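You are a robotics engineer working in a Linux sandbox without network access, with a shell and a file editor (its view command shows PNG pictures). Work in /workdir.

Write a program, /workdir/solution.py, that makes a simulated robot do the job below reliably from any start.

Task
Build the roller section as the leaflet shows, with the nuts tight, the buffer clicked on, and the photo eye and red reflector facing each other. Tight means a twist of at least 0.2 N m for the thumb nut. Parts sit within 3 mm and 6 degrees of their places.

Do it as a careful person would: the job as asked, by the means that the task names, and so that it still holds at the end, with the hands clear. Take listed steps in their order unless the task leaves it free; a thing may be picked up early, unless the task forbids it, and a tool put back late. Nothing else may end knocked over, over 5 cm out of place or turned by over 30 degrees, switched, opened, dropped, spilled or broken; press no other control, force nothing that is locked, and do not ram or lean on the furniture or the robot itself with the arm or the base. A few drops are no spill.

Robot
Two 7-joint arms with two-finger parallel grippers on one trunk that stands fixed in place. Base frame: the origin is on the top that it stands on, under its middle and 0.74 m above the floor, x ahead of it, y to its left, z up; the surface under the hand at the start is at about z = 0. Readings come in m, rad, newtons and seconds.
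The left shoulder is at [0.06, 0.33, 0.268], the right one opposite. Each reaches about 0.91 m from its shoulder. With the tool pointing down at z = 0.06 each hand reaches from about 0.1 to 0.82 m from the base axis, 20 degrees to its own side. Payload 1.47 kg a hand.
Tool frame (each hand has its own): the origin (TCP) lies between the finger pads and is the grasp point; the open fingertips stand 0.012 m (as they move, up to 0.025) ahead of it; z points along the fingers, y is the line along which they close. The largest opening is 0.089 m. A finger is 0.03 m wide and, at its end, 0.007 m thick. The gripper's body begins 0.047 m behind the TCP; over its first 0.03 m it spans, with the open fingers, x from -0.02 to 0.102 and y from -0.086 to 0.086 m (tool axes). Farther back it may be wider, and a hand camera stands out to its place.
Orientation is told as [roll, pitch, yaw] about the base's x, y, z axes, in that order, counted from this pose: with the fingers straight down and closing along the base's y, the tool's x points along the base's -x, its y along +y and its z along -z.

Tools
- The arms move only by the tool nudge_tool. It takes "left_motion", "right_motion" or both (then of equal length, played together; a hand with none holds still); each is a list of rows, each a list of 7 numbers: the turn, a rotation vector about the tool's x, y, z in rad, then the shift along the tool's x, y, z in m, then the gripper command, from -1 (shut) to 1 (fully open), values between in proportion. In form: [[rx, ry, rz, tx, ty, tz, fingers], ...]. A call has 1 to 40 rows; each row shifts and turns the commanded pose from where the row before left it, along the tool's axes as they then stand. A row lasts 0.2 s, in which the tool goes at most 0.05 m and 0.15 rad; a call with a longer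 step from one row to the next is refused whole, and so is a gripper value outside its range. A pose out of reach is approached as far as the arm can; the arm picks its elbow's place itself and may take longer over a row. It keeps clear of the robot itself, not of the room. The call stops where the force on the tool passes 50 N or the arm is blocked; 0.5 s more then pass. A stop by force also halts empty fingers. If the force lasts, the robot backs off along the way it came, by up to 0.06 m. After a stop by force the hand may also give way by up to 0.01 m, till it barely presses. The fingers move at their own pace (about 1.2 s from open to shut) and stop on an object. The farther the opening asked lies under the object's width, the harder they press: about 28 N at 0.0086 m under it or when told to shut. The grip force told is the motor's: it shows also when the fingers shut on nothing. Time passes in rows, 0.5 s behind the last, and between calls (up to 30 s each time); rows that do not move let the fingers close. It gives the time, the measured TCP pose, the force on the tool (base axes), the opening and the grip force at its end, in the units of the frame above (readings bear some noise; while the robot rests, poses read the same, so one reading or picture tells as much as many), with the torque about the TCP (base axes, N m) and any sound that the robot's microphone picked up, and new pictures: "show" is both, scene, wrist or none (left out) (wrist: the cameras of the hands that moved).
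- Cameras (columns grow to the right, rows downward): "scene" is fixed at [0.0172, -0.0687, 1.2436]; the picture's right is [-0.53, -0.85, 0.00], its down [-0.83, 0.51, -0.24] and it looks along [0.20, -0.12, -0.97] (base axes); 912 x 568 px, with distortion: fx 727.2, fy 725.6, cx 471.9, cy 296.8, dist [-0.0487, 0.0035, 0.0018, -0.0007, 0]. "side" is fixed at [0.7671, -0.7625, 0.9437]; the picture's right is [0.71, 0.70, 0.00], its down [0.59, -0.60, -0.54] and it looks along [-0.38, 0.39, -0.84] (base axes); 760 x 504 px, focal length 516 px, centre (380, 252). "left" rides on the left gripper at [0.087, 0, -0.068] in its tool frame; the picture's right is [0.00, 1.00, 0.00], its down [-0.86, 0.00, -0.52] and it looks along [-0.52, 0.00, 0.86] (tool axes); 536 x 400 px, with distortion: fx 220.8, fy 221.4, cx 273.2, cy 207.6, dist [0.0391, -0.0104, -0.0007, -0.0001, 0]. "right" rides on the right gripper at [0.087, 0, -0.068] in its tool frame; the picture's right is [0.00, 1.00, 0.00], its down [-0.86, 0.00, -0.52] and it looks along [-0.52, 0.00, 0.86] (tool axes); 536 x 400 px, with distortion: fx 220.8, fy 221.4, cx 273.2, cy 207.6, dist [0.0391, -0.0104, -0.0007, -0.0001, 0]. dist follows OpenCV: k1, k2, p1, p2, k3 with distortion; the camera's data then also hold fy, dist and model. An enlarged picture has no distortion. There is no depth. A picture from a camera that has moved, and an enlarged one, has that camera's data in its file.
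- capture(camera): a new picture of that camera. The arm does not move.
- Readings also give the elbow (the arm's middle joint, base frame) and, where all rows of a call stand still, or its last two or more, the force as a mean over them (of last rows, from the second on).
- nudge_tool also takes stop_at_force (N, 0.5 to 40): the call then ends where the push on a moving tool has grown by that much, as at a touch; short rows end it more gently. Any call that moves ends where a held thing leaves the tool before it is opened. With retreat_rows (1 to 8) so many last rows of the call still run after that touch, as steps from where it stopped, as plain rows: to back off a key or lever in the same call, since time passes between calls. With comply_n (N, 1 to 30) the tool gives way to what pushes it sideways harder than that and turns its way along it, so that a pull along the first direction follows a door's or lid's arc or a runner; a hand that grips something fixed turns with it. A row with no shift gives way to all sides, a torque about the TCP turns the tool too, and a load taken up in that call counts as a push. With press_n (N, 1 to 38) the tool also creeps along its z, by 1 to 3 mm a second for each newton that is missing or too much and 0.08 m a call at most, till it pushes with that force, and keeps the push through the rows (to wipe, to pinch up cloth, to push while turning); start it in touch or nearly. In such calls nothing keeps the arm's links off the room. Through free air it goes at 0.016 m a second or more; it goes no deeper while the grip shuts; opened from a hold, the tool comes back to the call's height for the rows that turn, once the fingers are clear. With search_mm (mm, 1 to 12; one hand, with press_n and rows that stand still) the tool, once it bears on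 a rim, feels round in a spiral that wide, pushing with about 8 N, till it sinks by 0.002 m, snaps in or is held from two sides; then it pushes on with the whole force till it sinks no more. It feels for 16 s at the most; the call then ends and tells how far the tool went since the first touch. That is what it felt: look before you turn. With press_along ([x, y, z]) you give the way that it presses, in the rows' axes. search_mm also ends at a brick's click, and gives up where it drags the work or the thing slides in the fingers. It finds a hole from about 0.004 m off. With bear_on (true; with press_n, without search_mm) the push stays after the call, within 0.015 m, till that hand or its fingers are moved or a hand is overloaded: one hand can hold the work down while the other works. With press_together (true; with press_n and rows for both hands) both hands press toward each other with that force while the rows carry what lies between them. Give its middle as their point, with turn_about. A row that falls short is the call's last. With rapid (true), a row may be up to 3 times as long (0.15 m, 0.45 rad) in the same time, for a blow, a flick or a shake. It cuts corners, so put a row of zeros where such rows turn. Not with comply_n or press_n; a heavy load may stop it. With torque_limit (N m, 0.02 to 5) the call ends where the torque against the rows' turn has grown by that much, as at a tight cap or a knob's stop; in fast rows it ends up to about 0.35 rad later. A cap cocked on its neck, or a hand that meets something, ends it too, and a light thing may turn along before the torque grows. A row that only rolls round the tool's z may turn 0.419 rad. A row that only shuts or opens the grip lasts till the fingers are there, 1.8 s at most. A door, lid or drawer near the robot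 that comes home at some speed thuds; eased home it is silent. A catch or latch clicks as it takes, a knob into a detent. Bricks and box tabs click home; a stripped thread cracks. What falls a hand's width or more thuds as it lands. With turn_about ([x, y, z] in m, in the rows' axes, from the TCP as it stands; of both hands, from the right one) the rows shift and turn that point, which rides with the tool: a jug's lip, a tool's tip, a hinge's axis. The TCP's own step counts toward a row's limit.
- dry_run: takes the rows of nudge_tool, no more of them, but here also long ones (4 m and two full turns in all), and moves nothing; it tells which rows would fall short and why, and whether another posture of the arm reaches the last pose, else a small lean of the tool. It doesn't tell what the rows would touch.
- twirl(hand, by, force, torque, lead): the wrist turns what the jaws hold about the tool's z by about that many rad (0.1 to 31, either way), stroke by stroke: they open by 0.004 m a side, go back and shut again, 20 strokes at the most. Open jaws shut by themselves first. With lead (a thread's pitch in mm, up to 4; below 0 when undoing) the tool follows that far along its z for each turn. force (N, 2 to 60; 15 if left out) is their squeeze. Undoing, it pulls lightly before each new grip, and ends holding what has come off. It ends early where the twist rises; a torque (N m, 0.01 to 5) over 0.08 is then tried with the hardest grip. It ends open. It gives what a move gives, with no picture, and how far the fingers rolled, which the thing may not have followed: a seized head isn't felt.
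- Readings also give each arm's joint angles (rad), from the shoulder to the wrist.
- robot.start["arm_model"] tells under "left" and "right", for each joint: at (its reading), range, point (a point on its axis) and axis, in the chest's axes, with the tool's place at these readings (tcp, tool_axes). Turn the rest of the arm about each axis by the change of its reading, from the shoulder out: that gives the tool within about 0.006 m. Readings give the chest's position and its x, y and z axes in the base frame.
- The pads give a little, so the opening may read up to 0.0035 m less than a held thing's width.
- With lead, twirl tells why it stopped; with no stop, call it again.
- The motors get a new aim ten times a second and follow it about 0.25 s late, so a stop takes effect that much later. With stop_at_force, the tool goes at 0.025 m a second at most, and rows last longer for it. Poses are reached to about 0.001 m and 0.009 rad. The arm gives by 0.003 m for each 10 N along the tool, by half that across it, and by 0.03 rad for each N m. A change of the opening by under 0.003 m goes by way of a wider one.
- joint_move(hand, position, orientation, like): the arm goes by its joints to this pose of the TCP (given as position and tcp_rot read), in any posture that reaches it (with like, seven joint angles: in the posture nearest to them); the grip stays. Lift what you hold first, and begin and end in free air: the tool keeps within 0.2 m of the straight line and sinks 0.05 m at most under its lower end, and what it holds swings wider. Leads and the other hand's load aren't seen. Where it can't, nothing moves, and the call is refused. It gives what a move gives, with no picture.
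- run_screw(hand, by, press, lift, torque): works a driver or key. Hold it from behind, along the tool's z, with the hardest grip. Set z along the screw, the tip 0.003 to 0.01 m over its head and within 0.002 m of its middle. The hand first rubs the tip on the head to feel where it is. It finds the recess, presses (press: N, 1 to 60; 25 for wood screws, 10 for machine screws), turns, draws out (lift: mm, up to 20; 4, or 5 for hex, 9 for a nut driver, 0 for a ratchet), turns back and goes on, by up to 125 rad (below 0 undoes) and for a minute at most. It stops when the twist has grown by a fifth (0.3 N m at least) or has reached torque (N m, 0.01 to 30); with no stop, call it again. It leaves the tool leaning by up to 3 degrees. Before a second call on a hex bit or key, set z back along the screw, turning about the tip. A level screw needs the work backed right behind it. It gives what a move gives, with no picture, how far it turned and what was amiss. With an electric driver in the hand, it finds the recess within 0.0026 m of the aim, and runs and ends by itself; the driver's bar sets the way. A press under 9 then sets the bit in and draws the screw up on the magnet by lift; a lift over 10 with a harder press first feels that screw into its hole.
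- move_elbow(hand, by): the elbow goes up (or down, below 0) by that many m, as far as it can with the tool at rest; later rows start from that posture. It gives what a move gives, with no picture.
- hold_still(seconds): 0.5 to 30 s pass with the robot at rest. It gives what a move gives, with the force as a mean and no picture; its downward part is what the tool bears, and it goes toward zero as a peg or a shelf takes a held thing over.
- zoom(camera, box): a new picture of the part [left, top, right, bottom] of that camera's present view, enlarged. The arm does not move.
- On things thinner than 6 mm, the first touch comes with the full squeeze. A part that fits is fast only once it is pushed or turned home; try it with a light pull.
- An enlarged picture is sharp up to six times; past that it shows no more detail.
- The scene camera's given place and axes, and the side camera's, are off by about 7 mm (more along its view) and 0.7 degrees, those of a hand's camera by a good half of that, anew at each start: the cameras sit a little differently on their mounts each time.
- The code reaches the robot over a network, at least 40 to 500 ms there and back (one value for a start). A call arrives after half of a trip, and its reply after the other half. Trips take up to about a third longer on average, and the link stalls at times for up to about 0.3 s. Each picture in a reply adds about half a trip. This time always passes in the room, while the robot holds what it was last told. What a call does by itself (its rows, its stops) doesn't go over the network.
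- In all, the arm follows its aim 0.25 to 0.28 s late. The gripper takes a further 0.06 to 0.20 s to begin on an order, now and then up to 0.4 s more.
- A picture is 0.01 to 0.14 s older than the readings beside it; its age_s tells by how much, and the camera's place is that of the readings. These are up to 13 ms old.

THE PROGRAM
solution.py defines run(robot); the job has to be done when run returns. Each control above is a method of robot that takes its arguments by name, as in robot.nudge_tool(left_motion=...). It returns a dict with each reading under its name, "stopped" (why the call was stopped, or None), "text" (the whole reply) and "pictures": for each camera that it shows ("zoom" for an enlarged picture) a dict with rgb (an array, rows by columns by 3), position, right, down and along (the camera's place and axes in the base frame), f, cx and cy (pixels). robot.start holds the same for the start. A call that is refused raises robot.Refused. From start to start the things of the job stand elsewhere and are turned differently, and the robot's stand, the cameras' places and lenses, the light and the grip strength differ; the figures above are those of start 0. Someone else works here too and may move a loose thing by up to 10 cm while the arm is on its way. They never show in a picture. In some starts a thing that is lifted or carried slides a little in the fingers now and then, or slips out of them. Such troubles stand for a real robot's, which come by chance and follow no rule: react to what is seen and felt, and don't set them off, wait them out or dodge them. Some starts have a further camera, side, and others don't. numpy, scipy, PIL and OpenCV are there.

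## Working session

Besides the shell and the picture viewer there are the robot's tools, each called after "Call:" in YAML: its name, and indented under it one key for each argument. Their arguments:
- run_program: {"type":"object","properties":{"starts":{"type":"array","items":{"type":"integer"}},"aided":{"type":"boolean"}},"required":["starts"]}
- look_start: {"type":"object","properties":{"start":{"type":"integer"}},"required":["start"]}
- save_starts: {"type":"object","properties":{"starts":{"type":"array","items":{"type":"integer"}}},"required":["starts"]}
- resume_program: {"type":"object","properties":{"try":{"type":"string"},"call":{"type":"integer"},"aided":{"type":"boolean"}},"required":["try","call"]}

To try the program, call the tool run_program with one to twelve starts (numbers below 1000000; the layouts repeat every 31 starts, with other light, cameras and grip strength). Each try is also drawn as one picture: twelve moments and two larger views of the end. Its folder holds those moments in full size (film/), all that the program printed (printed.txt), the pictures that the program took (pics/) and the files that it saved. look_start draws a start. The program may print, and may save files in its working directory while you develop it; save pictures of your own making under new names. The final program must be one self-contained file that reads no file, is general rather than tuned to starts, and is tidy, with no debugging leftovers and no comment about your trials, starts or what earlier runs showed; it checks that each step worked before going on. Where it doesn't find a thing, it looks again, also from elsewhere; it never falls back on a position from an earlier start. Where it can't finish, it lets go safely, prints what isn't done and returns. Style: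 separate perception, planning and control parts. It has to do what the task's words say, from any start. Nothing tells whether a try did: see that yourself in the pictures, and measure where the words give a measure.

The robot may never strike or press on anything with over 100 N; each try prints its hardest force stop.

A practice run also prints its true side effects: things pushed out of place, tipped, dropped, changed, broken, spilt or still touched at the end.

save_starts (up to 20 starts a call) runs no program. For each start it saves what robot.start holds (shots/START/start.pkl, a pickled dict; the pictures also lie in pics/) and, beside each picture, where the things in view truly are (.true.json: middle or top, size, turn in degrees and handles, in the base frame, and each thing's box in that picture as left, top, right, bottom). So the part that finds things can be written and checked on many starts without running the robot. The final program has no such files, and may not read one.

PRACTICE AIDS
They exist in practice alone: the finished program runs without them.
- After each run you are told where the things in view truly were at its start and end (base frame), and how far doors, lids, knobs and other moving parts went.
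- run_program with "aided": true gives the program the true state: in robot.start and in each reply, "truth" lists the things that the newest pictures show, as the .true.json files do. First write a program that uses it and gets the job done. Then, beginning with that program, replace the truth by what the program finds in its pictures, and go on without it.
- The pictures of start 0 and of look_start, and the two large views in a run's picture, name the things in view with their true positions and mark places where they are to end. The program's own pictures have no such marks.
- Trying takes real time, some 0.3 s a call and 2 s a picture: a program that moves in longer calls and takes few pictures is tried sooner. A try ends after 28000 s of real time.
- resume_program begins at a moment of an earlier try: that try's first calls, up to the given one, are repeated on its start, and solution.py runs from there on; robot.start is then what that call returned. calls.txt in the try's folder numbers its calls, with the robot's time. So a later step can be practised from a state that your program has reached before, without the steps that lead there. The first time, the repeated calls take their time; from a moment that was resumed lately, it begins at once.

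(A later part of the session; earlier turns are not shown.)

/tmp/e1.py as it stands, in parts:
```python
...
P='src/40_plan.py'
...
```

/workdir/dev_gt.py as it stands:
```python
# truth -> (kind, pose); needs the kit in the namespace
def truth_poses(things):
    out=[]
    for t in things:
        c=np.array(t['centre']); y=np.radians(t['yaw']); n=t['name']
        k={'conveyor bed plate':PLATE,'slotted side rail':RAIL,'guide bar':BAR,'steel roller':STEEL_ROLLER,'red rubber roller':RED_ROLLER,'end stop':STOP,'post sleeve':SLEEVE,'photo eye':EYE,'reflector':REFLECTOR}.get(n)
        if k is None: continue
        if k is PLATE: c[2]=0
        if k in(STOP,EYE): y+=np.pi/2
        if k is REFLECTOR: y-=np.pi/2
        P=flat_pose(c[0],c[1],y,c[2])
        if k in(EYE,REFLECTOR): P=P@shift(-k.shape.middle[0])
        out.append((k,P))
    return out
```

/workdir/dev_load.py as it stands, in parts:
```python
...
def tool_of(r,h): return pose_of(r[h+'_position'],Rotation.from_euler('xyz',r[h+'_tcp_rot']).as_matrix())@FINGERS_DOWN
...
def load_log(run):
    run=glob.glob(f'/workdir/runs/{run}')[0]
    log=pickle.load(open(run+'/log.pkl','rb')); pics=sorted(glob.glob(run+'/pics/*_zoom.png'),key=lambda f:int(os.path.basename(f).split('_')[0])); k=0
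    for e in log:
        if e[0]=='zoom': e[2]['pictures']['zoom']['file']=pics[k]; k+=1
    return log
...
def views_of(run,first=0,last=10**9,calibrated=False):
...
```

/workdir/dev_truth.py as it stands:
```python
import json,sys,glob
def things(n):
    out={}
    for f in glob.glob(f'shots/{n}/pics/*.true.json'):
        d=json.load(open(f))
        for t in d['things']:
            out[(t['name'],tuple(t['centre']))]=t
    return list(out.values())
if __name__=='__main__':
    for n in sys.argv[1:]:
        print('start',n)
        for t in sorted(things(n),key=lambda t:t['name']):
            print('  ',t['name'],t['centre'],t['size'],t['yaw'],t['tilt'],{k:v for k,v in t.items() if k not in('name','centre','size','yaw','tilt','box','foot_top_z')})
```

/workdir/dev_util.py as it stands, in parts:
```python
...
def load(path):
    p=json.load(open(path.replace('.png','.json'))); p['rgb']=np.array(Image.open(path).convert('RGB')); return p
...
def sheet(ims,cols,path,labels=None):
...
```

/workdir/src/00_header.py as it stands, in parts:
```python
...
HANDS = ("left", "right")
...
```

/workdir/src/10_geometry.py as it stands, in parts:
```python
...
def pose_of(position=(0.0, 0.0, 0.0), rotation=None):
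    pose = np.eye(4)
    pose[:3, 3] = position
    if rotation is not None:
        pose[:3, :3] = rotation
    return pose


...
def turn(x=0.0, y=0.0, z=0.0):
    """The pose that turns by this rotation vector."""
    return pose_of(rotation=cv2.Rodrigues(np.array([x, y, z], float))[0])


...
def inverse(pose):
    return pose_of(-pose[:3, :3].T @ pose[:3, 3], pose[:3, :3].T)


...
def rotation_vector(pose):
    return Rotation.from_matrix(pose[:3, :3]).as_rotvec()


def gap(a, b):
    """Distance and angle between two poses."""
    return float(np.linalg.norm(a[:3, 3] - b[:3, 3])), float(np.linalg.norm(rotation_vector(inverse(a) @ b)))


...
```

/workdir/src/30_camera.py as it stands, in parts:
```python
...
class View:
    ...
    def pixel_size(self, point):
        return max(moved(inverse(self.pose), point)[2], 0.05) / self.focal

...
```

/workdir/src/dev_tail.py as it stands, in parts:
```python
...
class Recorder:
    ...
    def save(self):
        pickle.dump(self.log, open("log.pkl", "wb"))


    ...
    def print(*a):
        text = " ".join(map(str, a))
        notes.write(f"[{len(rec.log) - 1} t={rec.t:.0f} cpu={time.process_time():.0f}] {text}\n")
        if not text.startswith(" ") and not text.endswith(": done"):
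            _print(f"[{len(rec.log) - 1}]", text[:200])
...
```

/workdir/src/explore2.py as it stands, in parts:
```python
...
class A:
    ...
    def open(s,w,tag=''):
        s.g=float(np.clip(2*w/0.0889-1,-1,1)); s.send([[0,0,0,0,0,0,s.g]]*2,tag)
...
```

```bash
cd /workdir && ./tr 016_start10 180 240 | cut -c1-260 | grep -v 'zoom . $'; ./tr 016_start7 286 297 q | cut -c1-260
```

```text
180 nudge r 4r d[0.0 0.0 20.8] g0 stop_at_force=8 -> t440 [509.6 69.6 101.3] [-0.001 0.005 -2.613] F[0.1 0.1 -0.5] T[-0.01 0.02 0.03] o25.3 STOP stopped in row 4 (right hand): the force on the tool changed by as much as was asked; the commanded pose now lies o
181 nudge r 2r d[0.0 0.0 0.0] g0 press_n=8 search_mm=3 -> t446 [504.5 77.9 98.5] [-0.003 0.012 -2.613] F[-1.1 0.5 6.1] T[-0.04 0.00 -0.03] o25.3
182 nudge r 2r d[0.0 0.0 0.0] g37  -> t448 [504.4 77.9 98.5] [-0.003 0.012 -2.613] F[0.2 0.1 0.3] T[0.01 -0.02 0.00] o37.2
183 nudge r 6r d[0.1 9.4 -71.5] g37  -> t450 [510.3 68.2 165.0] [-0.001 0.004 -2.613] F[-0.1 -0.4 -0.4] T[0.03 0.02 -0.02] o37.2
    # verify 0.29 [-0.5  1.8  0.2] -1.1
185 nudge r 14r d[-0.9 -2.5 -75.0] g37  -> t454 [506.7 66.5 241.0] [-0.003 0.000 -1.217] F[0.1 -0.5 0.3] T[0.03 0.02 0.00] o37.2
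    # verify 0.23 [ 0.3 -0.2  6.1] 0.4
187 nudge r 20r d[1.3 -0.6 1.0] g37  -> t459 [507.4 68.5 239.0] [-0.002 -0.002 2.668] F[-0.6 0.2 -0.7] T[-0.04 -0.01 -0.01] o37.2
    # verify 0.14 [-0.4  0.  -0.1] 0.1
189 nudge r 12r d[-14.2 11.1 -121.0] g37  -> t463 [492.3 55.7 360.0] [0.002 -0.002 -2.412] F[-0.3 0.1 0.2] T[0.00 0.01 0.01] o37.2
191 nudge r 14r d[0.0 0.8 0.0] g37  -> t472 [493.6 56.0 359.9] [0.002 0.000 -0.814] F[-0.3 -0.5 0.4] T[0.03 0.01 0.01] o37.2
193 nudge r 26r d[-0.3 0.0 -0.1] g37  -> t486 [494.5 55.5 358.9] [-0.002 -0.004 2.269] F[0.3 -0.5 -0.4] T[0.00 0.02 0.01] o37.2
195 nudge r 14r d[10.0 -14.9 188.9] g37  -> t495 [508.2 67.7 171.1] [0.005 -0.005 -2.615] F[-0.4 0.8 0.4] T[0.01 0.01 0.01] o37.2
    # plate 0.59 [ 0.4 -0.7]
197 nudge r 4r d[-0.5 -0.2 56.8] g37  -> t498 [505.6 69.2 115.1] [0.003 0.002 -2.609] F[-0.1 0.0 0.4] T[0.02 -0.04 0.01] o37.2
198 nudge r 3r d[0.9 2.5 0.8] g37  -> t499 [508.7 67.4 115.5] [0.003 0.004 -2.609] F[-1.3 0.3 0.2] T[-0.01 -0.01 0.04] o37.2
199 nudge r 3r d[-0.9 -0.6 1.2] g37  -> t500 [507.9 67.5 113.2] [-0.002 -0.003 -2.609] F[0.1 1.1 0.0] T[0.03 0.00 0.01] o37.2
200 nudge r 3r d[-0.2 -0.1 14.9] g37 stop_at_force=6 -> t502 [507.8 67.4 97.9] [-0.002 -0.003 -2.609] F[-0.4 0.6 -0.5] T[-0.01 0.03 0.02] o37.2
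201 twirl r by=31 force=15 torque=0.35 lead=1.0 -> t538 [508.9 67.5 98.4] [0.002 -0.003 0.328] F[0.4 0.9 0.2] T[-0.03 -0.01 -0.02] o0.0 STOP the force on the tool passed its limit at 50 N (the readings are from after the stop); the commanded pose is now the me
    # twirl 3.246 False the force on the tool passed its limit at 50 N (the readings are from after the stop); the commanded pose is now the measured one 0.1
202 twirl r by=31 force=15 torque=0.35 lead=1.0 -> t541 [509.2 67.3 98.4] [0.002 -0.003 0.328] F[-0.4 -0.3 0.3] T[-0.05 -0.02 0.01] o0.0 STOP the jaws are shut, and hold nothing
    # twirl 0.0 False the jaws are shut, and hold nothing 0.1
203 twirl r by=31 force=15 torque=0.35 lead=1.0 -> t543 [509.3 67.4 98.4] [0.002 -0.003 0.328] F[-0.3 -0.3 0.6] T[0.01 0.02 0.03] o0.0 STOP the jaws are shut, and hold nothing
    # twirl 0.0 False the jaws are shut, and hold nothing 0.1
204 twirl r by=31 force=15 torque=0.35 lead=1.0 -> t545 [509.2 67.3 98.4] [0.002 -0.003 0.328] F[0.4 -0.5 0.2] T[-0.02 0.01 0.01] o0.0 STOP the jaws are shut, and hold nothing
    # twirl 0.0 False the jaws are shut, and hold nothing 0.1
205 twirl r by=31 force=15 torque=0.35 lead=1.0 -> t547 [509.2 67.3 98.4] [0.002 -0.003 0.328] F[0.2 0.8 0.4] T[0.01 -0.01 0.01] o0.0 STOP the jaws are shut, and hold nothing
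    # twirl 0.0 False the jaws are shut, and hold nothing 0.1
206 twirl r by=31 force=15 torque=0.35 lead=1.0 -> t549 [509.3 67.3 98.4] [0.002 -0.003 0.328] F[-0.2 0.2 0.6] T[0.01 0.02 0.03] o0.0 STOP the jaws are shut, and hold nothing
    # twirl 0.0 False the jaws are shut, and hold nothing 0.1
207 twirl r by=31 force=15 torque=0.35 lead=1.0 -> t552 [509.3 67.3 98.4] [0.002 -0.003 0.328] F[-0.1 0.1 -0.4] T[-0.01 0.01 0.01] o0.0 STOP the jaws are shut, and hold nothing
    # twirl 0.0 False the jaws are shut, and hold nothing 0.1
208 twirl r by=31 force=15 torque=0.35 lead=1.0 -> t554 [509.3 67.3 98.4] [0.002 -0.003 0.328] F[0.5 -0.6 0.8] T[-0.01 0.03 -0.02] o0.0 STOP the jaws are shut, and hold nothing
    # twirl 0.0 False the jaws are shut, and hold nothing 0.1
209 twirl r by=31 force=15 torque=0.35 lead=1.0 -> t556 [509.3 67.3 98.4] [0.002 -0.003 0.328] F[0.2 0.1 -0.8] T[-0.02 0.02 0.00] o0.0 STOP the jaws are shut, and hold nothing
    # twirl 0.0 False the jaws are shut, and hold nothing 0.1
210 twirl r by=31 force=15 torque=0.35 lead=1.0 -> t558 [509.3 67.3 98.4] [0.002 -0.003 0.328] F[0.2 0.0 0.5] T[0.01 -0.03 0.01] o0.0 STOP the jaws are shut, and hold nothing
    # twirl 0.0 False the jaws are shut, and hold nothing 0.1
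211 twirl r by=31 force=15 torque=0.35 lead=1.0 -> t560 [509.3 67.3 98.4] [0.002 -0.003 0.328] F[-0.4 0.9 -0.4] T[-0.01 0.00 0.02] o0.0 STOP the jaws are shut, and hold nothing
    # twirl 0.0 False the jaws are shut, and hold nothing 0.1
212 twirl r by=31 force=15 torque=0.35 lead=1.0 -> t563 [509.3 67.3 98.4] [0.002 -0.003 0.328] F[0.5 0.5 -0.2] T[0.01 -0.01 -0.01] o0.0 STOP the jaws are shut, and hold nothing
    # twirl 0.0 False the jaws are shut, and hold nothing 0.1
213 twirl r by=31 force=15 torque=0.35 lead=1.0 -> t565 [509.3 67.3 98.4] [0.002 -0.003 0.328] F[0.6 0.1 0.8] T[0.00 -0.02 -0.05] o0.0 STOP the jaws are shut, and hold nothing
    # twirl 0.0 False the jaws are shut, and hold nothing 0.1
214 twirl r by=31 force=15 torque=0.35 lead=1.0 -> t567 [509.2 67.3 98.4] [0.002 -0.003 0.328] F[0.0 0.7 -0.3] T[-0.02 -0.02 -0.02] o0.0 STOP the jaws are shut, and hold nothing
    # twirl 0.0 False the jaws are shut, and hold nothing 0.1
215 twirl r by=31 force=15 torque=0.35 lead=1.0 -> t569 [509.2 67.3 98.4] [0.002 -0.003 0.328] F[0.6 0.3 -0.1] T[-0.04 0.02 0.03] o0.0 STOP the jaws are shut, and hold nothing
    # twirl 0.0 False the jaws are shut, and hold nothing 0.1
216 twirl r by=31 force=15 torque=0.35 lead=1.0 -> t572 [509.2 67.3 98.4] [0.002 -0.003 0.328] F[-0.5 -0.2 -0.2] T[-0.01 0.02 0.02] o0.0 STOP the jaws are shut, and hold nothing
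    # twirl 0.0 False the jaws are shut, and hold nothing 0.1
    # thumb nut 1: the thumb nut did not get tight
217 nudge r 2r d[0.0 0.0 0.0] g37  -> t573 [509.3 67.3 98.4] [0.002 -0.003 0.328] F[0.3 0.0 0.3] T[-0.01 0.03 0.02] o36.8
218 nudge r 6r d[-0.1 2.2 -71.6] g37  -> t575 [508.9 69.1 170.5] [0.002 -0.003 0.328] F[-0.3 -0.2 0.5] T[-0.02 -0.01 -0.02] o36.8
    # verify 0.18 [ 0.8 -1.1  1.4] -0.0
220 nudge r 38r d[-0.1 0.6 -69.5] g37  -> t584 [507.7 67.1 237.5] [0.002 0.002 -1.216] F[-0.3 0.0 0.4] T[0.01 0.02 0.00] o36.8
    # verify 0.23 [-0.6  0.   6.2] 0.7
222 nudge r 20r d[0.2 -0.2 -2.5] g37  -> t590 [507.1 67.3 240.0] [-0.001 0.000 2.667] F[-0.2 -1.1 0.7] T[-0.01 0.00 0.02] o36.8
    # verify 0.14 [-0.8 -0.5  0.2] 0.0
224 nudge r 12r d[-13.3 10.6 -120.0] g37  -> t593 [494.3 54.6 360.6] [0.000 0.003 -2.419] F[0.1 0.1 0.3] T[0.04 0.02 -0.03] o36.8
226 nudge r 14r d[0.4 -0.6 0.6] g37  -> t604 [494.2 55.3 359.9] [0.000 0.000 -0.812] F[-0.1 -0.2 -0.1] T[0.02 0.01 -0.01] o36.8
228 nudge r 26r d[-0.3 -0.1 -0.1] g37  -> t617 [492.7 56.5 360.7] [0.000 0.000 2.264] F[-0.1 -0.3 0.3] T[0.01 0.01 -0.03] o36.8
230 nudge r 14r d[11.5 -14.7 190.7] g37  -> t629 [508.9 69.4 168.7] [0.000 -0.002 -2.615] F[0.2 0.5 0.4] T[0.00 -0.01 -0.01] o36.8
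    # plate 0.59 [-0.1 -0.3]
232 nudge r 4r d[-2.4 1.1 54.4] g37  -> t631 [507.0 66.1 115.2] [0.000 -0.002 -2.615] F[0.7 -0.2 0.0] T[0.02 -0.01 -0.03] o36.8
233 nudge r 3r d[0.9 -0.8 0.9] g37  -> t632 [507.0 67.1 114.6] [0.000 -0.002 -2.608] F[-0.6 0.9 0.8] T[0.02 0.01 -0.01] o36.8
234 nudge r 3r d[0.4 0.1 16.3] g37 stop_at_force=6 -> t634 [508.5 66.7 95.4] [0.000 -0.002 -2.608] F[-0.4 -0.1 -0.8] T[0.00 -0.01 0.02] o36.8
    # thumb nut 1: the fingers met something above the thumb nut
235 nudge r 2r d[0.0 0.0 0.0] g37  -> t635 [508.4 66.7 95.6] [0.000 -0.002 -2.608] F[-0.3 -0.6 0.4] T[0.01 -0.05 -0.03] o36.8
236 nudge r 6r d[1.4 -2.1 -74.4] g37  -> t637 [507.1 69.2 169.8] [0.000 0.003 -2.614] F[-0.2 0.2 0.2] T[0.02 0.02 -0.01] o36.8
    # verify 0.24 [0.3 0.9 0.3] 1.8
238 nudge r 14r d[-1.5 1.0 -70.2] g37  -> t641 [508.2 68.0 242.3] [0.002 0.002 -1.217] F[-0.3 -0.4 0.0] T[-0.04 -0.04 -0.01] o36.8
    # verify 0.23 [-0.9  0.4  6.1] -0.1
240 nudge r 20r d[-0.9 -0.0 2.3] g37  -> t646 [507.7 65.9 240.5] [-0.003 0.004 2.672] F[-0.7 0.2 0.4] T[-0.02 -0.02 0.03] o36.8
286 dry_r r 20r d[-544.5 -267.7 336.5] g89  right hand would fall short: row 10, 11, 12, 13 (row 10: the arm would meet the other arm; short by 
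287 dry_r r 24r d[343.5 -525.5 329.4] g89  right hand would fall short: row 10, 11, 12, 13 (row 10: the arm would meet the other arm; short by 
288 dry_r r 24r d[379.1 -548.6 329.4] g89  right hand would fall short: row 10, 11, 12, 13 (row 10: the arm would meet the other arm; short by 
289 dry_r r 21r d[-19.0 -809.2 385.3] g89  right hand would fall short: row 12, 13, 14 (row 12: the arm would meet the other arm; short by 0.01
290 dry_r r 22r d[-40.7 -783.2 421.5] g89  every row is in reach
291 nudge r 36r d[468.6 -1155.4 614.9] g89  -> t740 [194.0 174.2 175.8] [0.000 0.786 -0.782] F[-0.1 0.0 -0.1] T[-0.02 0.02 -0.03] o88.9 q[1.11 0.15 -0.05 2.17 1.06 0.90 -2.02]
292 zoom r 
293 nudge r 5r d[-13.9 -0.8 114.2] g89  -> t742 [154.7 211.1 107.7] [-0.002 0.785 -0.784] F[-0.6 0.4 -0.2] T[-0.02 0.00 -0.01] o88.9 q[1.23 0.33 -0.03 2.13 1.24 0.76 -2.14]
294 nudge r 3r d[-3.8 0.8 27.9] g89  -> t743 [154.7 211.1 107.9] [0.000 0.785 -0.784] F[0.1 0.2 -0.2] T[-0.02 0.03 -0.01] o88.9 q[1.23 0.33 -0.03 2.13 1.24 0.76 -2.14]
    # buffer: the right arm did not get where it should (it fell short)
295 nudge r 2r d[0.0 0.0 0.0] g89  -> t744 [154.8 211.1 107.9] [0.000 0.785 -0.784] F[-0.4 0.5 -0.9] T[0.03 -0.01 -0.01] o88.9 q[1.23 0.33 -0.03 2.13 1.24 0.76 -2.14]
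296 nudge r 7r d[6.1 1.0 -81.7] g89  -> t745 [154.8 211.1 107.9] [0.000 0.785 -0.784] F[0.8 -0.3 -0.5] T[-0.04 0.00 -0.02] o88.9 q[1.23 0.33 -0.03 2.13 1.24 0.76 -2.14]
    # buffer: the right arm did not get where it should (it fell short)
297 nudge r 2r d[0.0 0.0 0.0] g89  -> t746 [154.8 211.1 107.9] [0.000 0.785 -0.784] F[-1.0 -0.5 0.1] T[-0.01 0.02 -0.03] o88.9 q[1.23 0.33 -0.03 2.13 1.24 0.76 -2.14]
```

```bash
cd /workdir && cat > /tmp/h.py <<'E'
exec(open('dev_load.py').read())
ims=[]
for run,ns in (('016_start7',(175,181,190,208,238,247)),('016_start9',(142,148,156)),('016_start5',(179,185,193))):
    cams,V=views_of(run,min(ns),max(ns),True)
    for v in V:
        if v.n in ns:
            ims.append(v.rgb); print(run,v.n,v.rgb.shape,v.tool[:3,3]*1000,v.focal)
import inspect; print(inspect.getsource(sheet))
sheet(ims,'/tmp/s.png',4,400) if False else None
H=[cv2.resize(i,(400,300),interpolation=cv2.INTER_AREA) for i in ims]
Image.fromarray(np.vstack([np.hstack(H[k:k+3]) for k in range(0,12,3)])).save('/tmp/s.png')
E
./py /tmp/h.py
```

```text
016_start7 175 (396, 536, 3) [202.5  45.2  89.1] 731.9
016_start7 181 (396, 536, 3) [486.7 287.2 170.6] 734.9
016_start7 190 (396, 536, 3) [490.7 284.5 166.6] 732.5
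016_start7 208 (396, 536, 3) [491.2 282.5 171.1] 734.9
016_start7 238 (396, 536, 3) [491.3 284.  171.4] 734.4
016_start7 247 (396, 536, 3) [490.2 284.3 170.5] 732.5
016_start9 142 (396, 536, 3) [253.9  27.9  89.2] 731.9
016_start9 148 (396, 536, 3) [508.3 139.7 170.4] 736.0
016_start9 156 (396, 536, 3) [508.  138.2 169.4] 732.5
016_start5 179 (396, 536, 3) [148.7  67.9  86.5] 731.9
016_start5 185 (396, 536, 3) [475.7 120.5 167.5] 734.4
016_start5 193 (396, 536, 3) [475.  119.7 170.9] 732.5
def sheet(ims,cols,path,labels=None):
    H=max(i.shape[0] for i in ims);W=max(i.shape[1] for i in ims)
    rows=(len(ims)+cols-1)//cols
    o=np.zeros((rows*H,cols*W,3),np.uint8)
    for k,i in enumerate(ims):
        if i.ndim==2: i=np.dstack([i]*3)
        i=np.ascontiguousarray(i).astype(np.uint8)
        if labels: cv2.putText(i,str(labels[k]),(3,16),cv2.FONT_HERSHEY_SIMPLEX,0.55,(0,255,255),2)
        o[(k//cols)*H:(k//cols)*H+i.shape[0],(k%cols)*W:(k%cols)*W+i.shape[1]]=i
    Image.fromarray(o).save(path)
```

View /tmp/s.png

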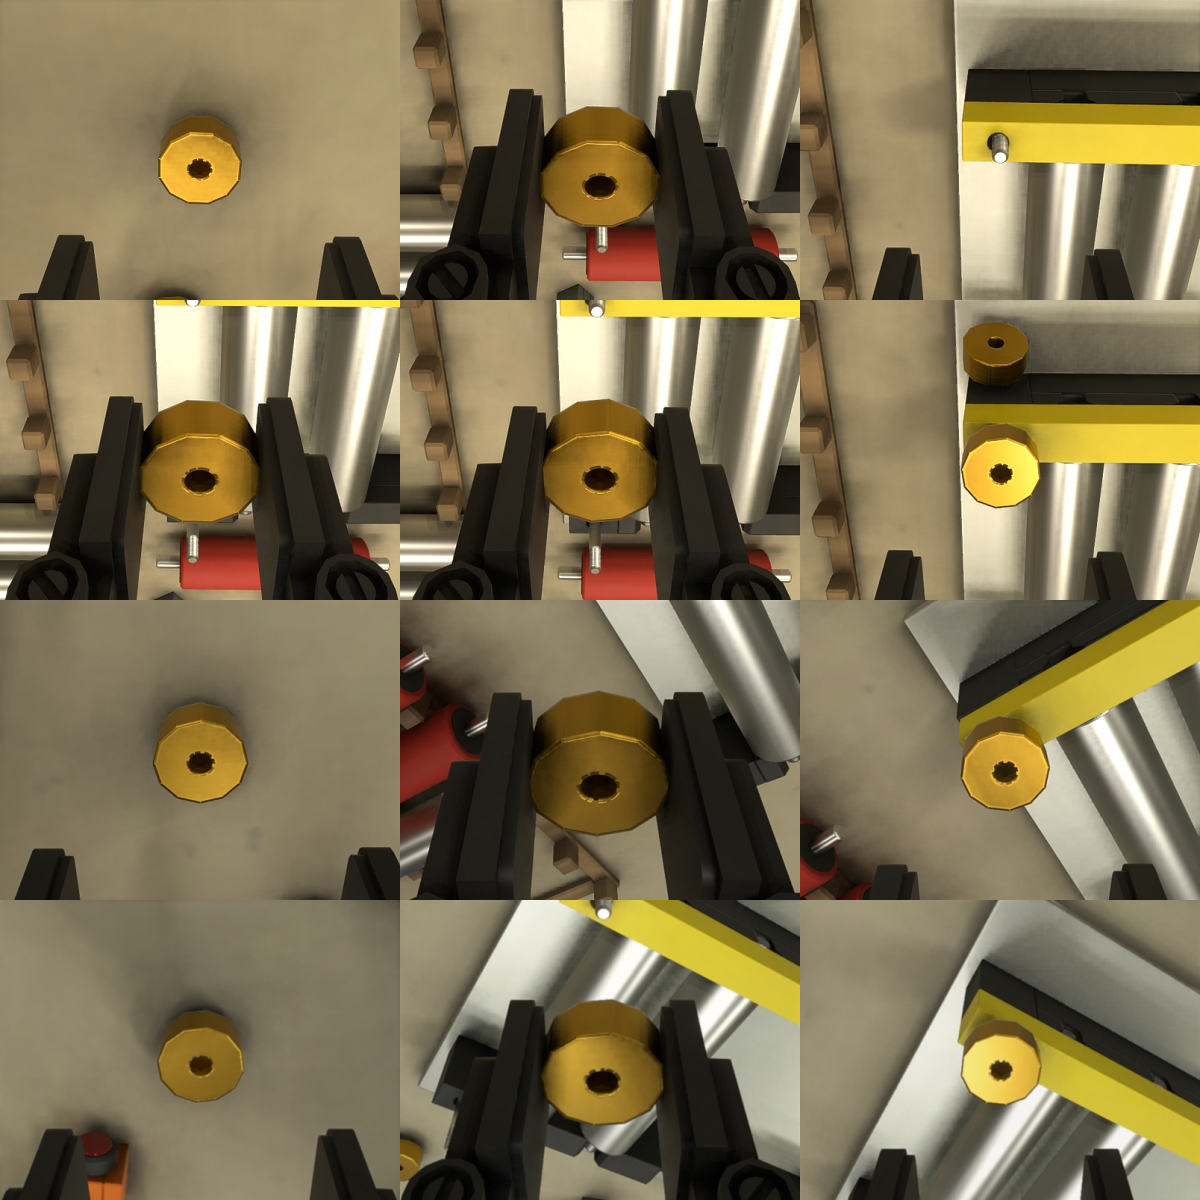

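```bash
cd /workdir && ./py - <<'E'
import pickle,glob,json
seen=set()
for run in sorted(glob.glob('runs/016_*')):
    log=pickle.load(open(run+'/log.pkl','rb'))
    for i,e in enumerate(log):
        for t in e[2].get('truth') or []:
            k=(run,t['name'],tuple(t['centre']))
            if ('nut' in t['name'] or 'buffer' in t['name'] or t['name'] not in 'conveyor bed plate,slotted side rail,guide bar,steel roller,red rubber roller,end stop,post sleeve,photo eye,reflector') and k not in seen:
                seen.add(k); print(run[5:],i,{a:b for a,b in t.items() if a!='box'})
E
cat > /tmp/h.py <<'E'
exec(open('dev_load.py').read())
# views of nuts from low angles
ims=[];lab=[]
for run,ns in (('016_start7',(192,194,196,197,199,201,221,223,228,230)),('016_start10',(186,188))):
    cams,V=views_of(run,min(ns),max(ns),True)
    for v in V:
        if v.n in ns: ims.append(cv2.resize(v.rgb,(400,300),interpolation=cv2.INTER_AREA)); lab.append(v.n)
sheet(ims,3,'/tmp/s.png',lab)
E
./py /tmp/h.py
```

```text
(no output)
```

View /tmp/s.png

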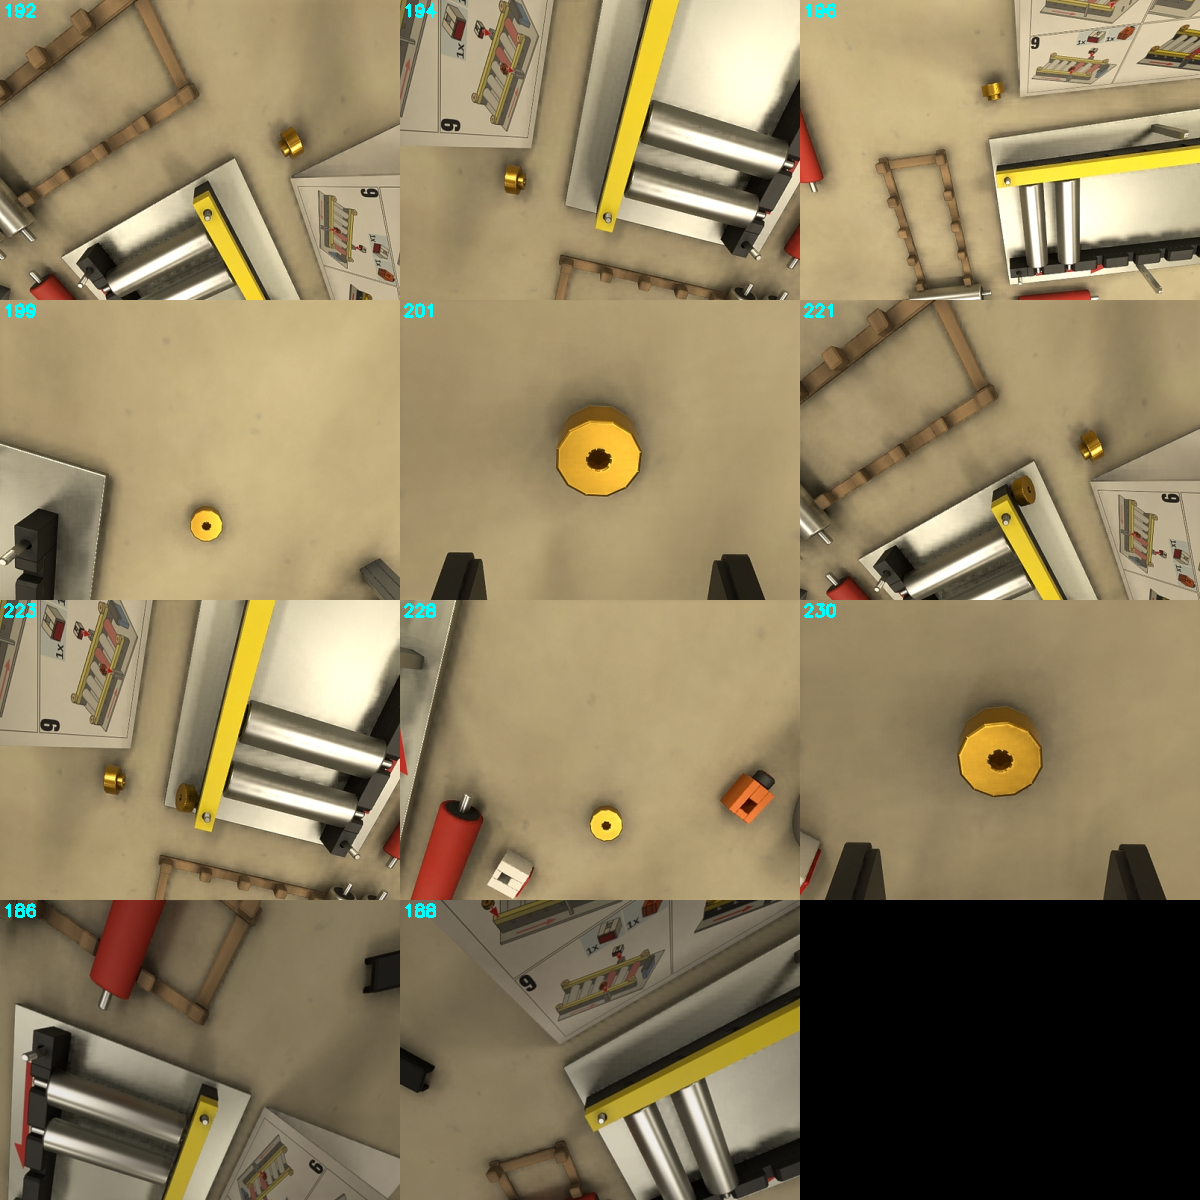

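```bash
cd /workdir && cat > /tmp/h.py <<'E'
exec(open('dev_load.py').read())
cams,V=views_of('016_start7',175,250,True); V={v.n:v for v in V}
ims=[];lab=[]
for n,(x,y) in ((192,(291,143)),(194,(114,180)),(221,(291,146)),(223,(114,179))):
    v=V[n]; k=v.rgb.shape[1]/400; x,y=int(x*k),int(y*v.rgb.shape[0]/300)
    ims.append(cv2.resize(v.rgb[y-30:y+30,x-30:x+30],None,fx=8,fy=8,interpolation=cv2.INTER_CUBIC)); lab.append(n)
    print(n,v.focal,v.eye, 'px mm',v.pixel_size(np.array([0.58,0.3,0.013]))*1000)
sheet(ims,2,'/tmp/s.png',lab)
E
./py /tmp/h.py
```

```text
192 400.6 [0.53 0.36 0.32] px mm 0.6967696057377654
194 400.6 [0.52 0.2  0.31] px mm 0.7453408142925119
221 400.6 [0.53 0.37 0.31] px mm 0.6874875458782772
223 400.6 [0.51 0.2  0.31] px mm 0.7483306136606807
```

View /tmp/s.png

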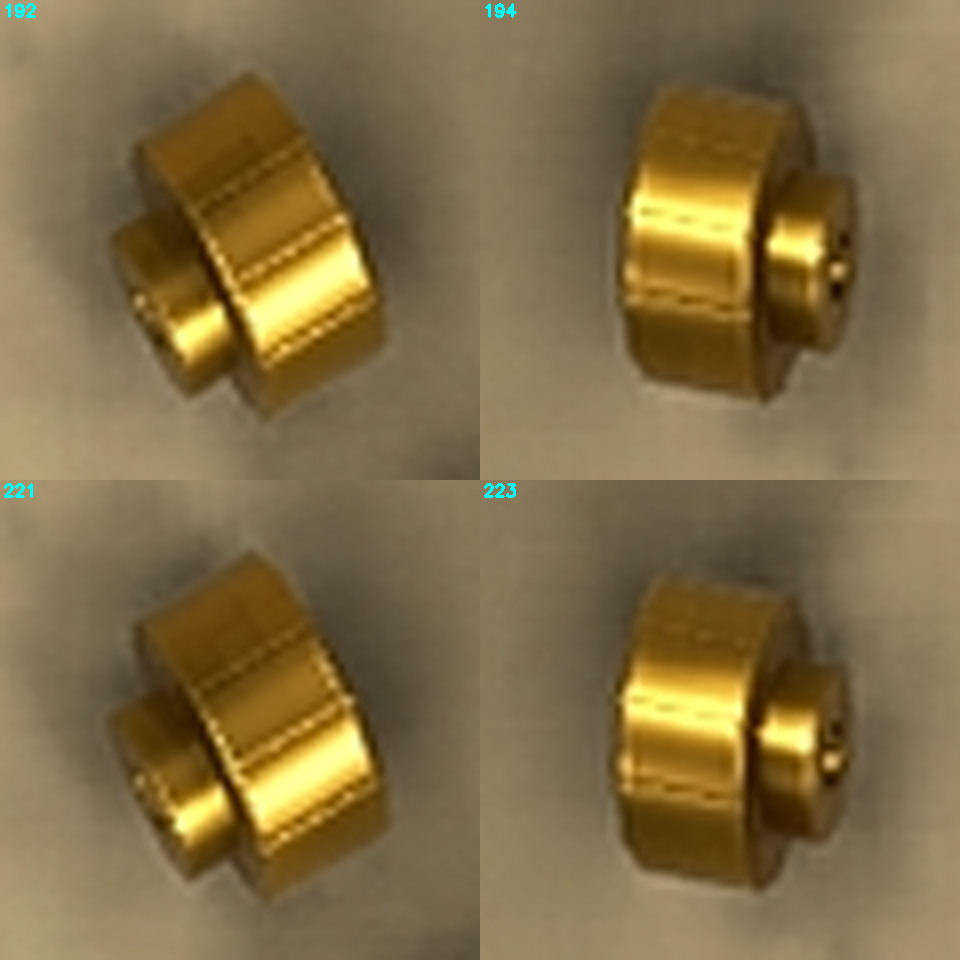

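```bash
cd /workdir && ./py - <<'E'
exec(open('dev_load.py').read())
for run in sorted(glob.glob('runs/01[56]_*')):
    log=pickle.load(open(run+'/log.pkl','rb')); 
    for i,e in enumerate(log):
        if 'held thing left' in (e[2].get('stopped') or ''):
            h='left' if 'left_motion' in e[1] else 'right'
            j=max(k for k in range(i) if log[k][0]=='nudge_tool' and h+'_motion' in log[k][1] and log[k][1][h+'_motion'][-1][6]>-1)+1
            r=e[2]; print(run[5:],i,h,'at',np.array(r[h+'_position'])*1000,'pick',np.array(log[j][2][h+'_position'])*1000,'dt %.1f'%(r['t']-log[j][2]['t']),'w %.1f'%(log[j][2][h+'_opening']*1000),'grip',log[j][2][h+'_grasp_force'],r.get('heard'),r['stopped'][:18],len(e[1][h+'_motion']))
E
./tr 016_start5 205 247 | grep -v 'zoom . $' | cut -c1-200 | head -24; for r in 5 9; do ./tr 016_start$r $(grep -n 'in hand buffer' runs/016_start$r/notes.txt | sed 's/.*\[\([0-9]*\) t.*/\1/') 999 | head -14 | cut -c1-200; done
```

```text
015_start5 157 left at [248.3 226.9 168.6] pick [247.2 278.3  44.8] dt 2.7 w 31.7 grip 27.7 None stopped in row 6 ( 6
015_start5 200 left at [558.8 202.8 166.6] pick [582.4 461.5  35.1] dt 4.9 w 31.6 grip 27.9 thud stopped in row 9 ( 15
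016_start10 114 left at [322.8 201.9 171.4] pick [320.8 200.4  33.7] dt 2.4 w 31.8 grip 27.4 None stopped in row 7 ( 7
016_start5 106 left at [547.5 394.  169.5] pick [548.7 394.1  28.3] dt 2.3 w 31.7 grip 28.0 None stopped in row 7 ( 7
016_start5 214 left at [587.  530.  170.1] pick [251.7 412.9  48.4] dt 5.8 w 13.8 grip 28.3 None stopped in row 1 ( 8
016_start5 335 right at [ 434.  -523.8  170.8] pick [97.  34.1 30.4] dt 7.5 w 21.9 grip 28.1 thud stopped in row 21  21
016_start5 395 right at [ 457.3 -193.3  169.9] pick [ 540.1 -538.8   30.6] dt 5.1 w 21.9 grip 28.1 thud stopped in row 12  17
016_start7 70 left at [ 340.1 -133.5  204. ] pick [ 336.8 -132.6   31.1] dt 1.9 w 15.9 grip 22.4 None stopped in row 7 ( 9
016_start7 146 left at [ 362.  -240.5  212.4] pick [ 361.3 -241.8   34.2] dt 2.0 w 15.9 grip 22.9 None stopped in row 8 ( 9
205 nudge l 16r d[-202.8 434.3 208.0] g38  -> t624 [278.9 417.5 168.8] [0.002 -0.260 -3.079] F[0.8 -0.4 -0.4] T[0.01 -0.01 -0.01] o37.4
207 nudge l 4r d[-11.0 1.5 65.5] g38  -> t627 [249.5 414.1 110.3] [0.002 -0.262 -3.079] F[0.2 0.2 0.0] T[0.02 -0.02 0.00] o37.4
    # near end stop 1.0 [np.float64(1.0)] [-0.4  0.2]
209 nudge l 4r d[9.6 -0.1 28.4] g38 stop_at_force=6 -> t629 [252.1 413.9 79.8] [0.002 -0.262 -3.070] F[0.5 0.6 -0.5] T[-0.01 0.05 -0.01] o37.4
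210 nudge l 5r d[7.5 -0.5 30.6] g38 stop_at_force=6 -> t632 [251.8 412.9 48.5] [0.002 -0.262 -3.070] F[0.3 0.3 0.1] T[-0.01 -0.03 0.03] o37.4
211 nudge l 2r d[0.0 0.0 0.0] g0  -> t633 [251.7 412.9 48.4] [0.002 -0.262 -3.070] F[-0.1 -0.3 -0.2] T[0.00 0.01 0.02] o13.8
212 nudge l 7r d[-5.8 -1.2 -124.3] g0  -> t635 [279.2 416.3 171.1] [-0.003 -0.260 -3.075] F[0.0 -0.1 -1.3] T[-0.01 0.03 -0.01] o13.8
213 nudge l 10r d[314.2 -48.5 -81.8] g0  -> t638 [586.5 530.2 168.8] [-0.004 -0.263 -2.751] F[-0.6 -0.3 -0.8] T[0.00 -0.02 -0.01] o0.0
    # end stop: the end stop has left the fingers
214 nudge l 8r d[-29.1 -0.2 -188.4] g0  -> t639 [587.0 530.0 170.1] [-0.003 -0.260 -2.751] F[0.8 -0.1 1.7] T[-0.02 -0.01 0.01] o0.0 STOP stopped in row 1 (left hand): the held thing left the tool; the
    # end stop: the left arm did not get where it should (stopped in row 1 (left hand): the held thing left the tool; the commanded pose is now the measured one)
215 nudge l 12r d[-94.3 -316.7 -177.8] g0  -> t642 [344.9 741.6 358.0] [0.000 -0.002 -2.180] F[1.0 0.7 0.8] T[-0.01 0.01 -0.02] o0.0
217 nudge l 12r d[-18.9 438.7 -2.0] g0  -> t646 [558.2 372.1 360.9] [0.002 -0.004 -3.058] F[-0.3 -0.1 0.5] T[-0.03 -0.02 -0.02] o0.0
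219 nudge l 12r d[-18.8 434.3 1.4] g0  -> t649 [411.3 -23.4 359.5] [-0.002 -0.005 2.355] F[-0.3 -0.3 -0.1] T[-0.04 0.01 -0.02] o0.0
221 nudge l 9r d[-231.6 126.9 -0.0] g0  -> t652 [176.4 84.5 356.6] [-0.003 0.003 2.009] F[-0.6 -0.4 0.6] T[0.02 -0.02 -0.01] o0.0
223 nudge l 12r d[-19.7 -304.7 -3.0] g0  -> t655 [331.2 330.3 362.3] [0.002 -0.005 3.140] F[0.0 0.3 -0.5] T[0.01 0.00 0.04] o0.0
225 nudge l 12r d[-21.8 -329.4 2.0] g0  -> t658 [152.3 582.4 361.2] [0.000 0.005 -1.920] F[1.2 -0.1 -0.1] T[0.02 -0.02 -0.04] o0.0
227 nudge l 9r d[229.3 -105.4 1.8] g0  -> t661 [103.6 828.5 358.2] [0.003 0.002 -1.658] F[0.5 0.8 0.3] T[0.00 -0.02 0.02] o0.0
228 nudge r 8r d[-8.7 -262.8 -0.0] g38  -> t664 [344.9 -738.5 360.2] [0.002 0.002 2.185] F[0.8 -0.4 -0.6] T[0.00 0.01 0.02] o38.4
230 nudge r 12r d[-15.9 -436.0 -0.3] g38  -> t667 [561.3 -373.8 360.5] [0.004 0.000 3.051] F[0.6 -0.5 -0.2] T[-0.03 0.00 0.01] o38.4
232 nudge r 12r d[-23.0 -436.9 -0.4] g38  -> t670 [412.4 22.1 360.2] [0.004 0.000 -2.361] F[0.8 -0.2 -0.2] T[0.01 0.02 0.00] o38.4
234 nudge r 10r d[-231.3 -128.7 -0.1] g38  -> t673 [174.9 -85.8 359.0] [-0.002 0.002 -2.005] F[0.6 0.4 -0.8] T[0.02 0.00 0.03] o38.4
236 nudge r 12r d[-18.0 304.6 -1.3] g38  -> t677 [330.8 -331.5 361.7] [-0.005 0.002 3.140] F[-0.8 0.0 0.1] T[0.01 -0.01 0.03] o38.4
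238 nudge r 12r d[-21.5 328.0 0.9] g38  -> t680 [153.1 -582.5 357.3] [-0.002 0.000 1.923] F[-0.3 -0.9 -0.3] T[0.00 -0.02 0.03] o38.4
274 zoom l 
    # in hand buffer 0.76 [-0.3  0.  -0.9] 2.0
275 zoom l 
    # plate 0.74 [0.5 0.3]
276 nudge l 4r d[-0.7 -0.6 60.4] g0  -> t754 [436.3 -214.9 107.5] [0.002 0.002 -3.044] F[-0.5 0.4 0.0] T[-0.02 0.00 0.01] o24.9
277 nudge l 3r d[0.5 -1.6 0.2] g0  -> t755 [436.7 -212.1 108.8] [0.002 0.002 -3.044] F[0.4 -0.5 0.5] T[-0.04 -0.01 0.00] o24.9
278 nudge l 3r d[-0.2 1.2 1.5] g0  -> t756 [435.8 -213.3 107.5] [0.002 0.002 -3.044] F[-1.0 0.0 0.5] T[-0.01 -0.01 -0.01] o24.9
279 nudge l 3r d[0.8 0.1 0.2] g0  -> t758 [436.9 -213.0 108.3] [0.002 0.002 -3.044] F[0.4 -1.0 -0.7] T[-0.03 0.01 -0.01] o24.9
280 nudge l 4r d[-0.0 -0.0 22.0] g0 stop_at_force=8 -> t759 [436.4 -213.1 89.5] [0.003 0.002 -3.044] F[0.0 -0.3 2.3] T[0.05 0.07 0.01] o24.9
281 nudge l 2r d[0.0 0.0 0.0] g34  -> t761 [436.0 -211.9 86.6] [-0.005 0.002 -3.044] F[0.5 0.4 -0.2] T[0.03 -0.01 0.03] o34.4
282 nudge l 6r d[0.5 1.8 -83.4] g34  -> t763 [436.9 -212.9 170.6] [0.004 0.002 -3.044] F[0.0 0.4 0.5] T[0.01 -0.02 0.03] o34.4
283 zoom l 
    # verify 0.95 [ 0.3 -0.2  2.8] 0.0
    # buffer: done
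195 zoom l 
    # in hand buffer 0.64 [ 0.2 -0.  -1.3] 1.8
196 zoom l 
    # plate 0.63 [-0.   0.3]
197 nudge l 4r d[-2.2 0.7 63.6] g0  -> t646 [428.3 -187.3 106.3] [-0.002 0.003 3.110] F[-0.1 -0.2 -0.4] T[0.02 -0.01 -0.01] o24.7
198 nudge l 3r d[0.2 0.8 -1.4] g0  -> t647 [428.6 -188.4 107.7] [-0.002 0.003 3.110] F[0.4 -0.5 0.3] T[0.00 0.03 -0.02] o24.7
199 nudge l 4r d[-0.1 0.0 21.0] g0 stop_at_force=8 -> t649 [428.3 -188.6 89.6] [-0.004 0.003 3.110] F[-0.6 1.9 3.9] T[0.11 0.07 0.00] o24.7
200 nudge l 2r d[0.0 0.0 0.0] g34  -> t651 [428.3 -188.5 89.6] [-0.002 0.003 3.110] F[-1.2 1.5 0.8] T[0.01 0.01 0.04] o33.8
201 nudge l 6r d[0.9 -0.2 -80.4] g34  -> t653 [428.4 -187.7 167.8] [0.002 0.000 3.119] F[0.3 0.2 -0.3] T[0.02 -0.01 0.01] o33.8
202 zoom l 
    # verify 0.95 [0.1 0.2 2.3] -0.1
    # buffer: done
203 nudge l 36r d[752.6 -1099.4 -193.1] g34  -> t663 [101.7 826.5 357.2] [0.004 0.000 -1.662] F[-0.9 0.5 0.3] T[0.01 -0.02 0.05] o33.8
204 dry_r r 12r d[-454.7 -836.9 296.6] g26  every row is in reachTraceback (most recent call last):
  File "/workdir/dev_trace.py", line 21, in <module>
    print(s)
    ~~~~~^^^
BrokenPipeError: [Errno 32] Broken pipe
```

```bash
cd /workdir && cat > /tmp/n.py <<'E'
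exec(open('dev_load.py').read())
R=[]
for run in sorted(glob.glob('runs/01[56]_*')):
    log=pickle.load(open(run+'/log.pkl','rb')); last=log[0][2]; prev={}
    for i,e in enumerate(log):
        if e[0]=='nudge_tool':
            h='left' if 'left_motion' in e[1] else 'right'; P=tool_of(last,h); P0=P.copy()
            for r in e[1][h+'_motion']: P=P@pose_of(r[3:6],turn(*r[:3])[:3,:3])
            Q=tool_of(e[2],h); res=(Q-P)[:3,3]*1000; rot=rotation_vector(Q@inverse(P))*1000
            ok=not e[2]['stopped'] and 'press_n' not in e[1] and np.linalg.norm(res)<7 and np.linalg.norm(e[2][h+'_ft_force'])<2.5
            if ok: R.append((gap(P0,P)[0]*1000,'stop_at_force' in e[1],res,prev.get(h),rot,len(e[1][h+'_motion']),prev.get(h+'r'),gap(P0,P)[1]))
            if gap(P0,P)[0]>1e-6 or not ok: prev[h]=res if ok else None; prev[h+'r']=rot if ok else None
        elif e[0] in('twirl','joint_move'): prev={}
        if 'left_position' in e[2]: last=e[2]
for lo,hi in ((-1,0.001),(0.001,1),(1,2),(2,4),(4,12),(12,25),(25,40),(40,100),(100,2000)):
  for saf in (False,True):
    S=[r for r in R if lo<r[0]<=hi and r[1]==saf]
    if len(S)<8: continue
    A=np.array([r[2] for r in S]); T=[r for r in S if r[3] is not None]; B=np.array([r[2] for r in T]); C=np.array([r[3] for r in T])
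    Ro=np.array([r[4] for r in S]); RB=np.array([r[4] for r in T]); RC=np.array([r[6] for r in T])
    print(lo,hi,saf,len(S),'sd',A.std(0),'mean',A.mean(0),'slope',(B*C).sum(0)/(C*C).sum(0),'rot sd',Ro.std(0),'slope',(RB*RC).sum(0)/(RC*RC).sum(0))
E
./py /tmp/n.py
```

```text
-1 0.001 False 288 sd [0.22 0.24 0.4 ] mean [-0.02 -0.03 -0.04] slope [-0.04 -0.05 -0.16] rot sd [1.86 1.45 1.72] slope [-0.07 -0.08  0.  ]
0.001 1 False 97 sd [0.57 0.65 0.5 ] mean [0.08 0.09 0.02] slope [-0.04  0.06 -0.04] rot sd [3.22 3.13 3.11] slope [-0.28 -0.42  0.  ]
1 2 False 204 sd [0.59 0.57 0.59] mean [ 0.01 -0.01  0.02] slope [-0.12 -0.08 -0.1 ] rot sd [2.79 2.49 2.69] slope [-0.23 -0.15 -0.18]
2 4 False 126 sd [0.73 0.86 0.74] mean [0.24 0.03 0.01] slope [-0.19 -0.18 -0.18] rot sd [2.61 2.28 2.73] slope [-0.2  -0.02 -0.31]
4 12 False 15 sd [0.9  0.88 0.88] mean [ 0.39 -0.16 -0.42] slope [-0.19 -0.26 -0.25] rot sd [1.13 1.48 2.3 ] slope [ 0.2  -0.07 -0.09]
12 25 True 32 sd [0.64 0.66 1.  ] mean [-0.01 -0.17  0.1 ] slope [-0.38  0.45 -0.09] rot sd [2.   2.63 3.08] slope [-0.33 -0.08  0.  ]
25 40 True 128 sd [0.91 0.8  1.04] mean [ 0.09 -0.06  0.07] slope [-0.36 -0.29 -0.36] rot sd [2.61 2.15 2.48] slope [ 0.02 -0.11 -0.21]
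40 100 False 360 sd [1.05 1.23 1.26] mean [-0.03  0.07 -0.07] slope [-0.21 -0.42 -0.21] rot sd [  3.12   2.9  227.72] slope [-0.37 -0.39 -0.19]
40 100 True 68 sd [0.93 0.89 1.02] mean [-0.02  0.05  0.17] slope [-0.02  0.1   0.04] rot sd [2.35 1.33 0.95] slope [-0.21 -0.11 -0.12]
100 2000 False 990 sd [1.53 1.48 1.64] mean [-0.08  0.01 -0.08] slope [-0.37 -0.35 -0.33] rot sd [3.27 3.06 3.29] slope [-0.41 -0.45  0.  ]
```

```bash
cd /workdir && cat > /tmp/n.py <<'E'
exec(open('dev_load.py').read())
for run in ('016_start9','016_start2'):
  log=load_log(run)
  for hand in HANDS:
    M=[]
    for i,e in enumerate(log):
        if 'left_position' in e[2]: r=e[2]
        if e[0]=='zoom' and e[1]['camera']==hand:
            p=e[2]['pictures']['zoom']; C=pose_of(p['position'],np.column_stack([p['right'],p['down'],p['along']]))
            M.append(inverse(tool_of(r,hand))@C)
    D=np.array([[*(inverse(M[0])@m)[:3,3],*rotation_vector(inverse(M[0])@m)] for m in M])*1000
    print(run,hand,len(M),D.std(0)); 
print({k:v for k,v in p.items()})
E
./py /tmp/n.py
```

```text
016_start9 left 49 [0.41 0.61 0.42 1.1  0.78 0.79]
016_start9 right 38 [0.53 0.47 0.32 0.93 0.93 1.54]
016_start2 left 22 [0.67 0.57 0.41 1.89 2.75 0.77]
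016_start2 right 9 [0.6  0.38 0.24 0.95 0.66 0.77]
{'position': array([0.49, 0.14, 0.36]), 'right': array([-0.51, -0.86, -0.01]), 'down': array([-0.74,  0.43,  0.52]), 'along': array([-0.44,  0.27, -0.86]), 'f': 400.6, 'cx': 276.9, 'cy': 365.7, 'age_s': 0.033, 'file': '/workdir/runs/016_start2/pics/044_zoom.png'}
```

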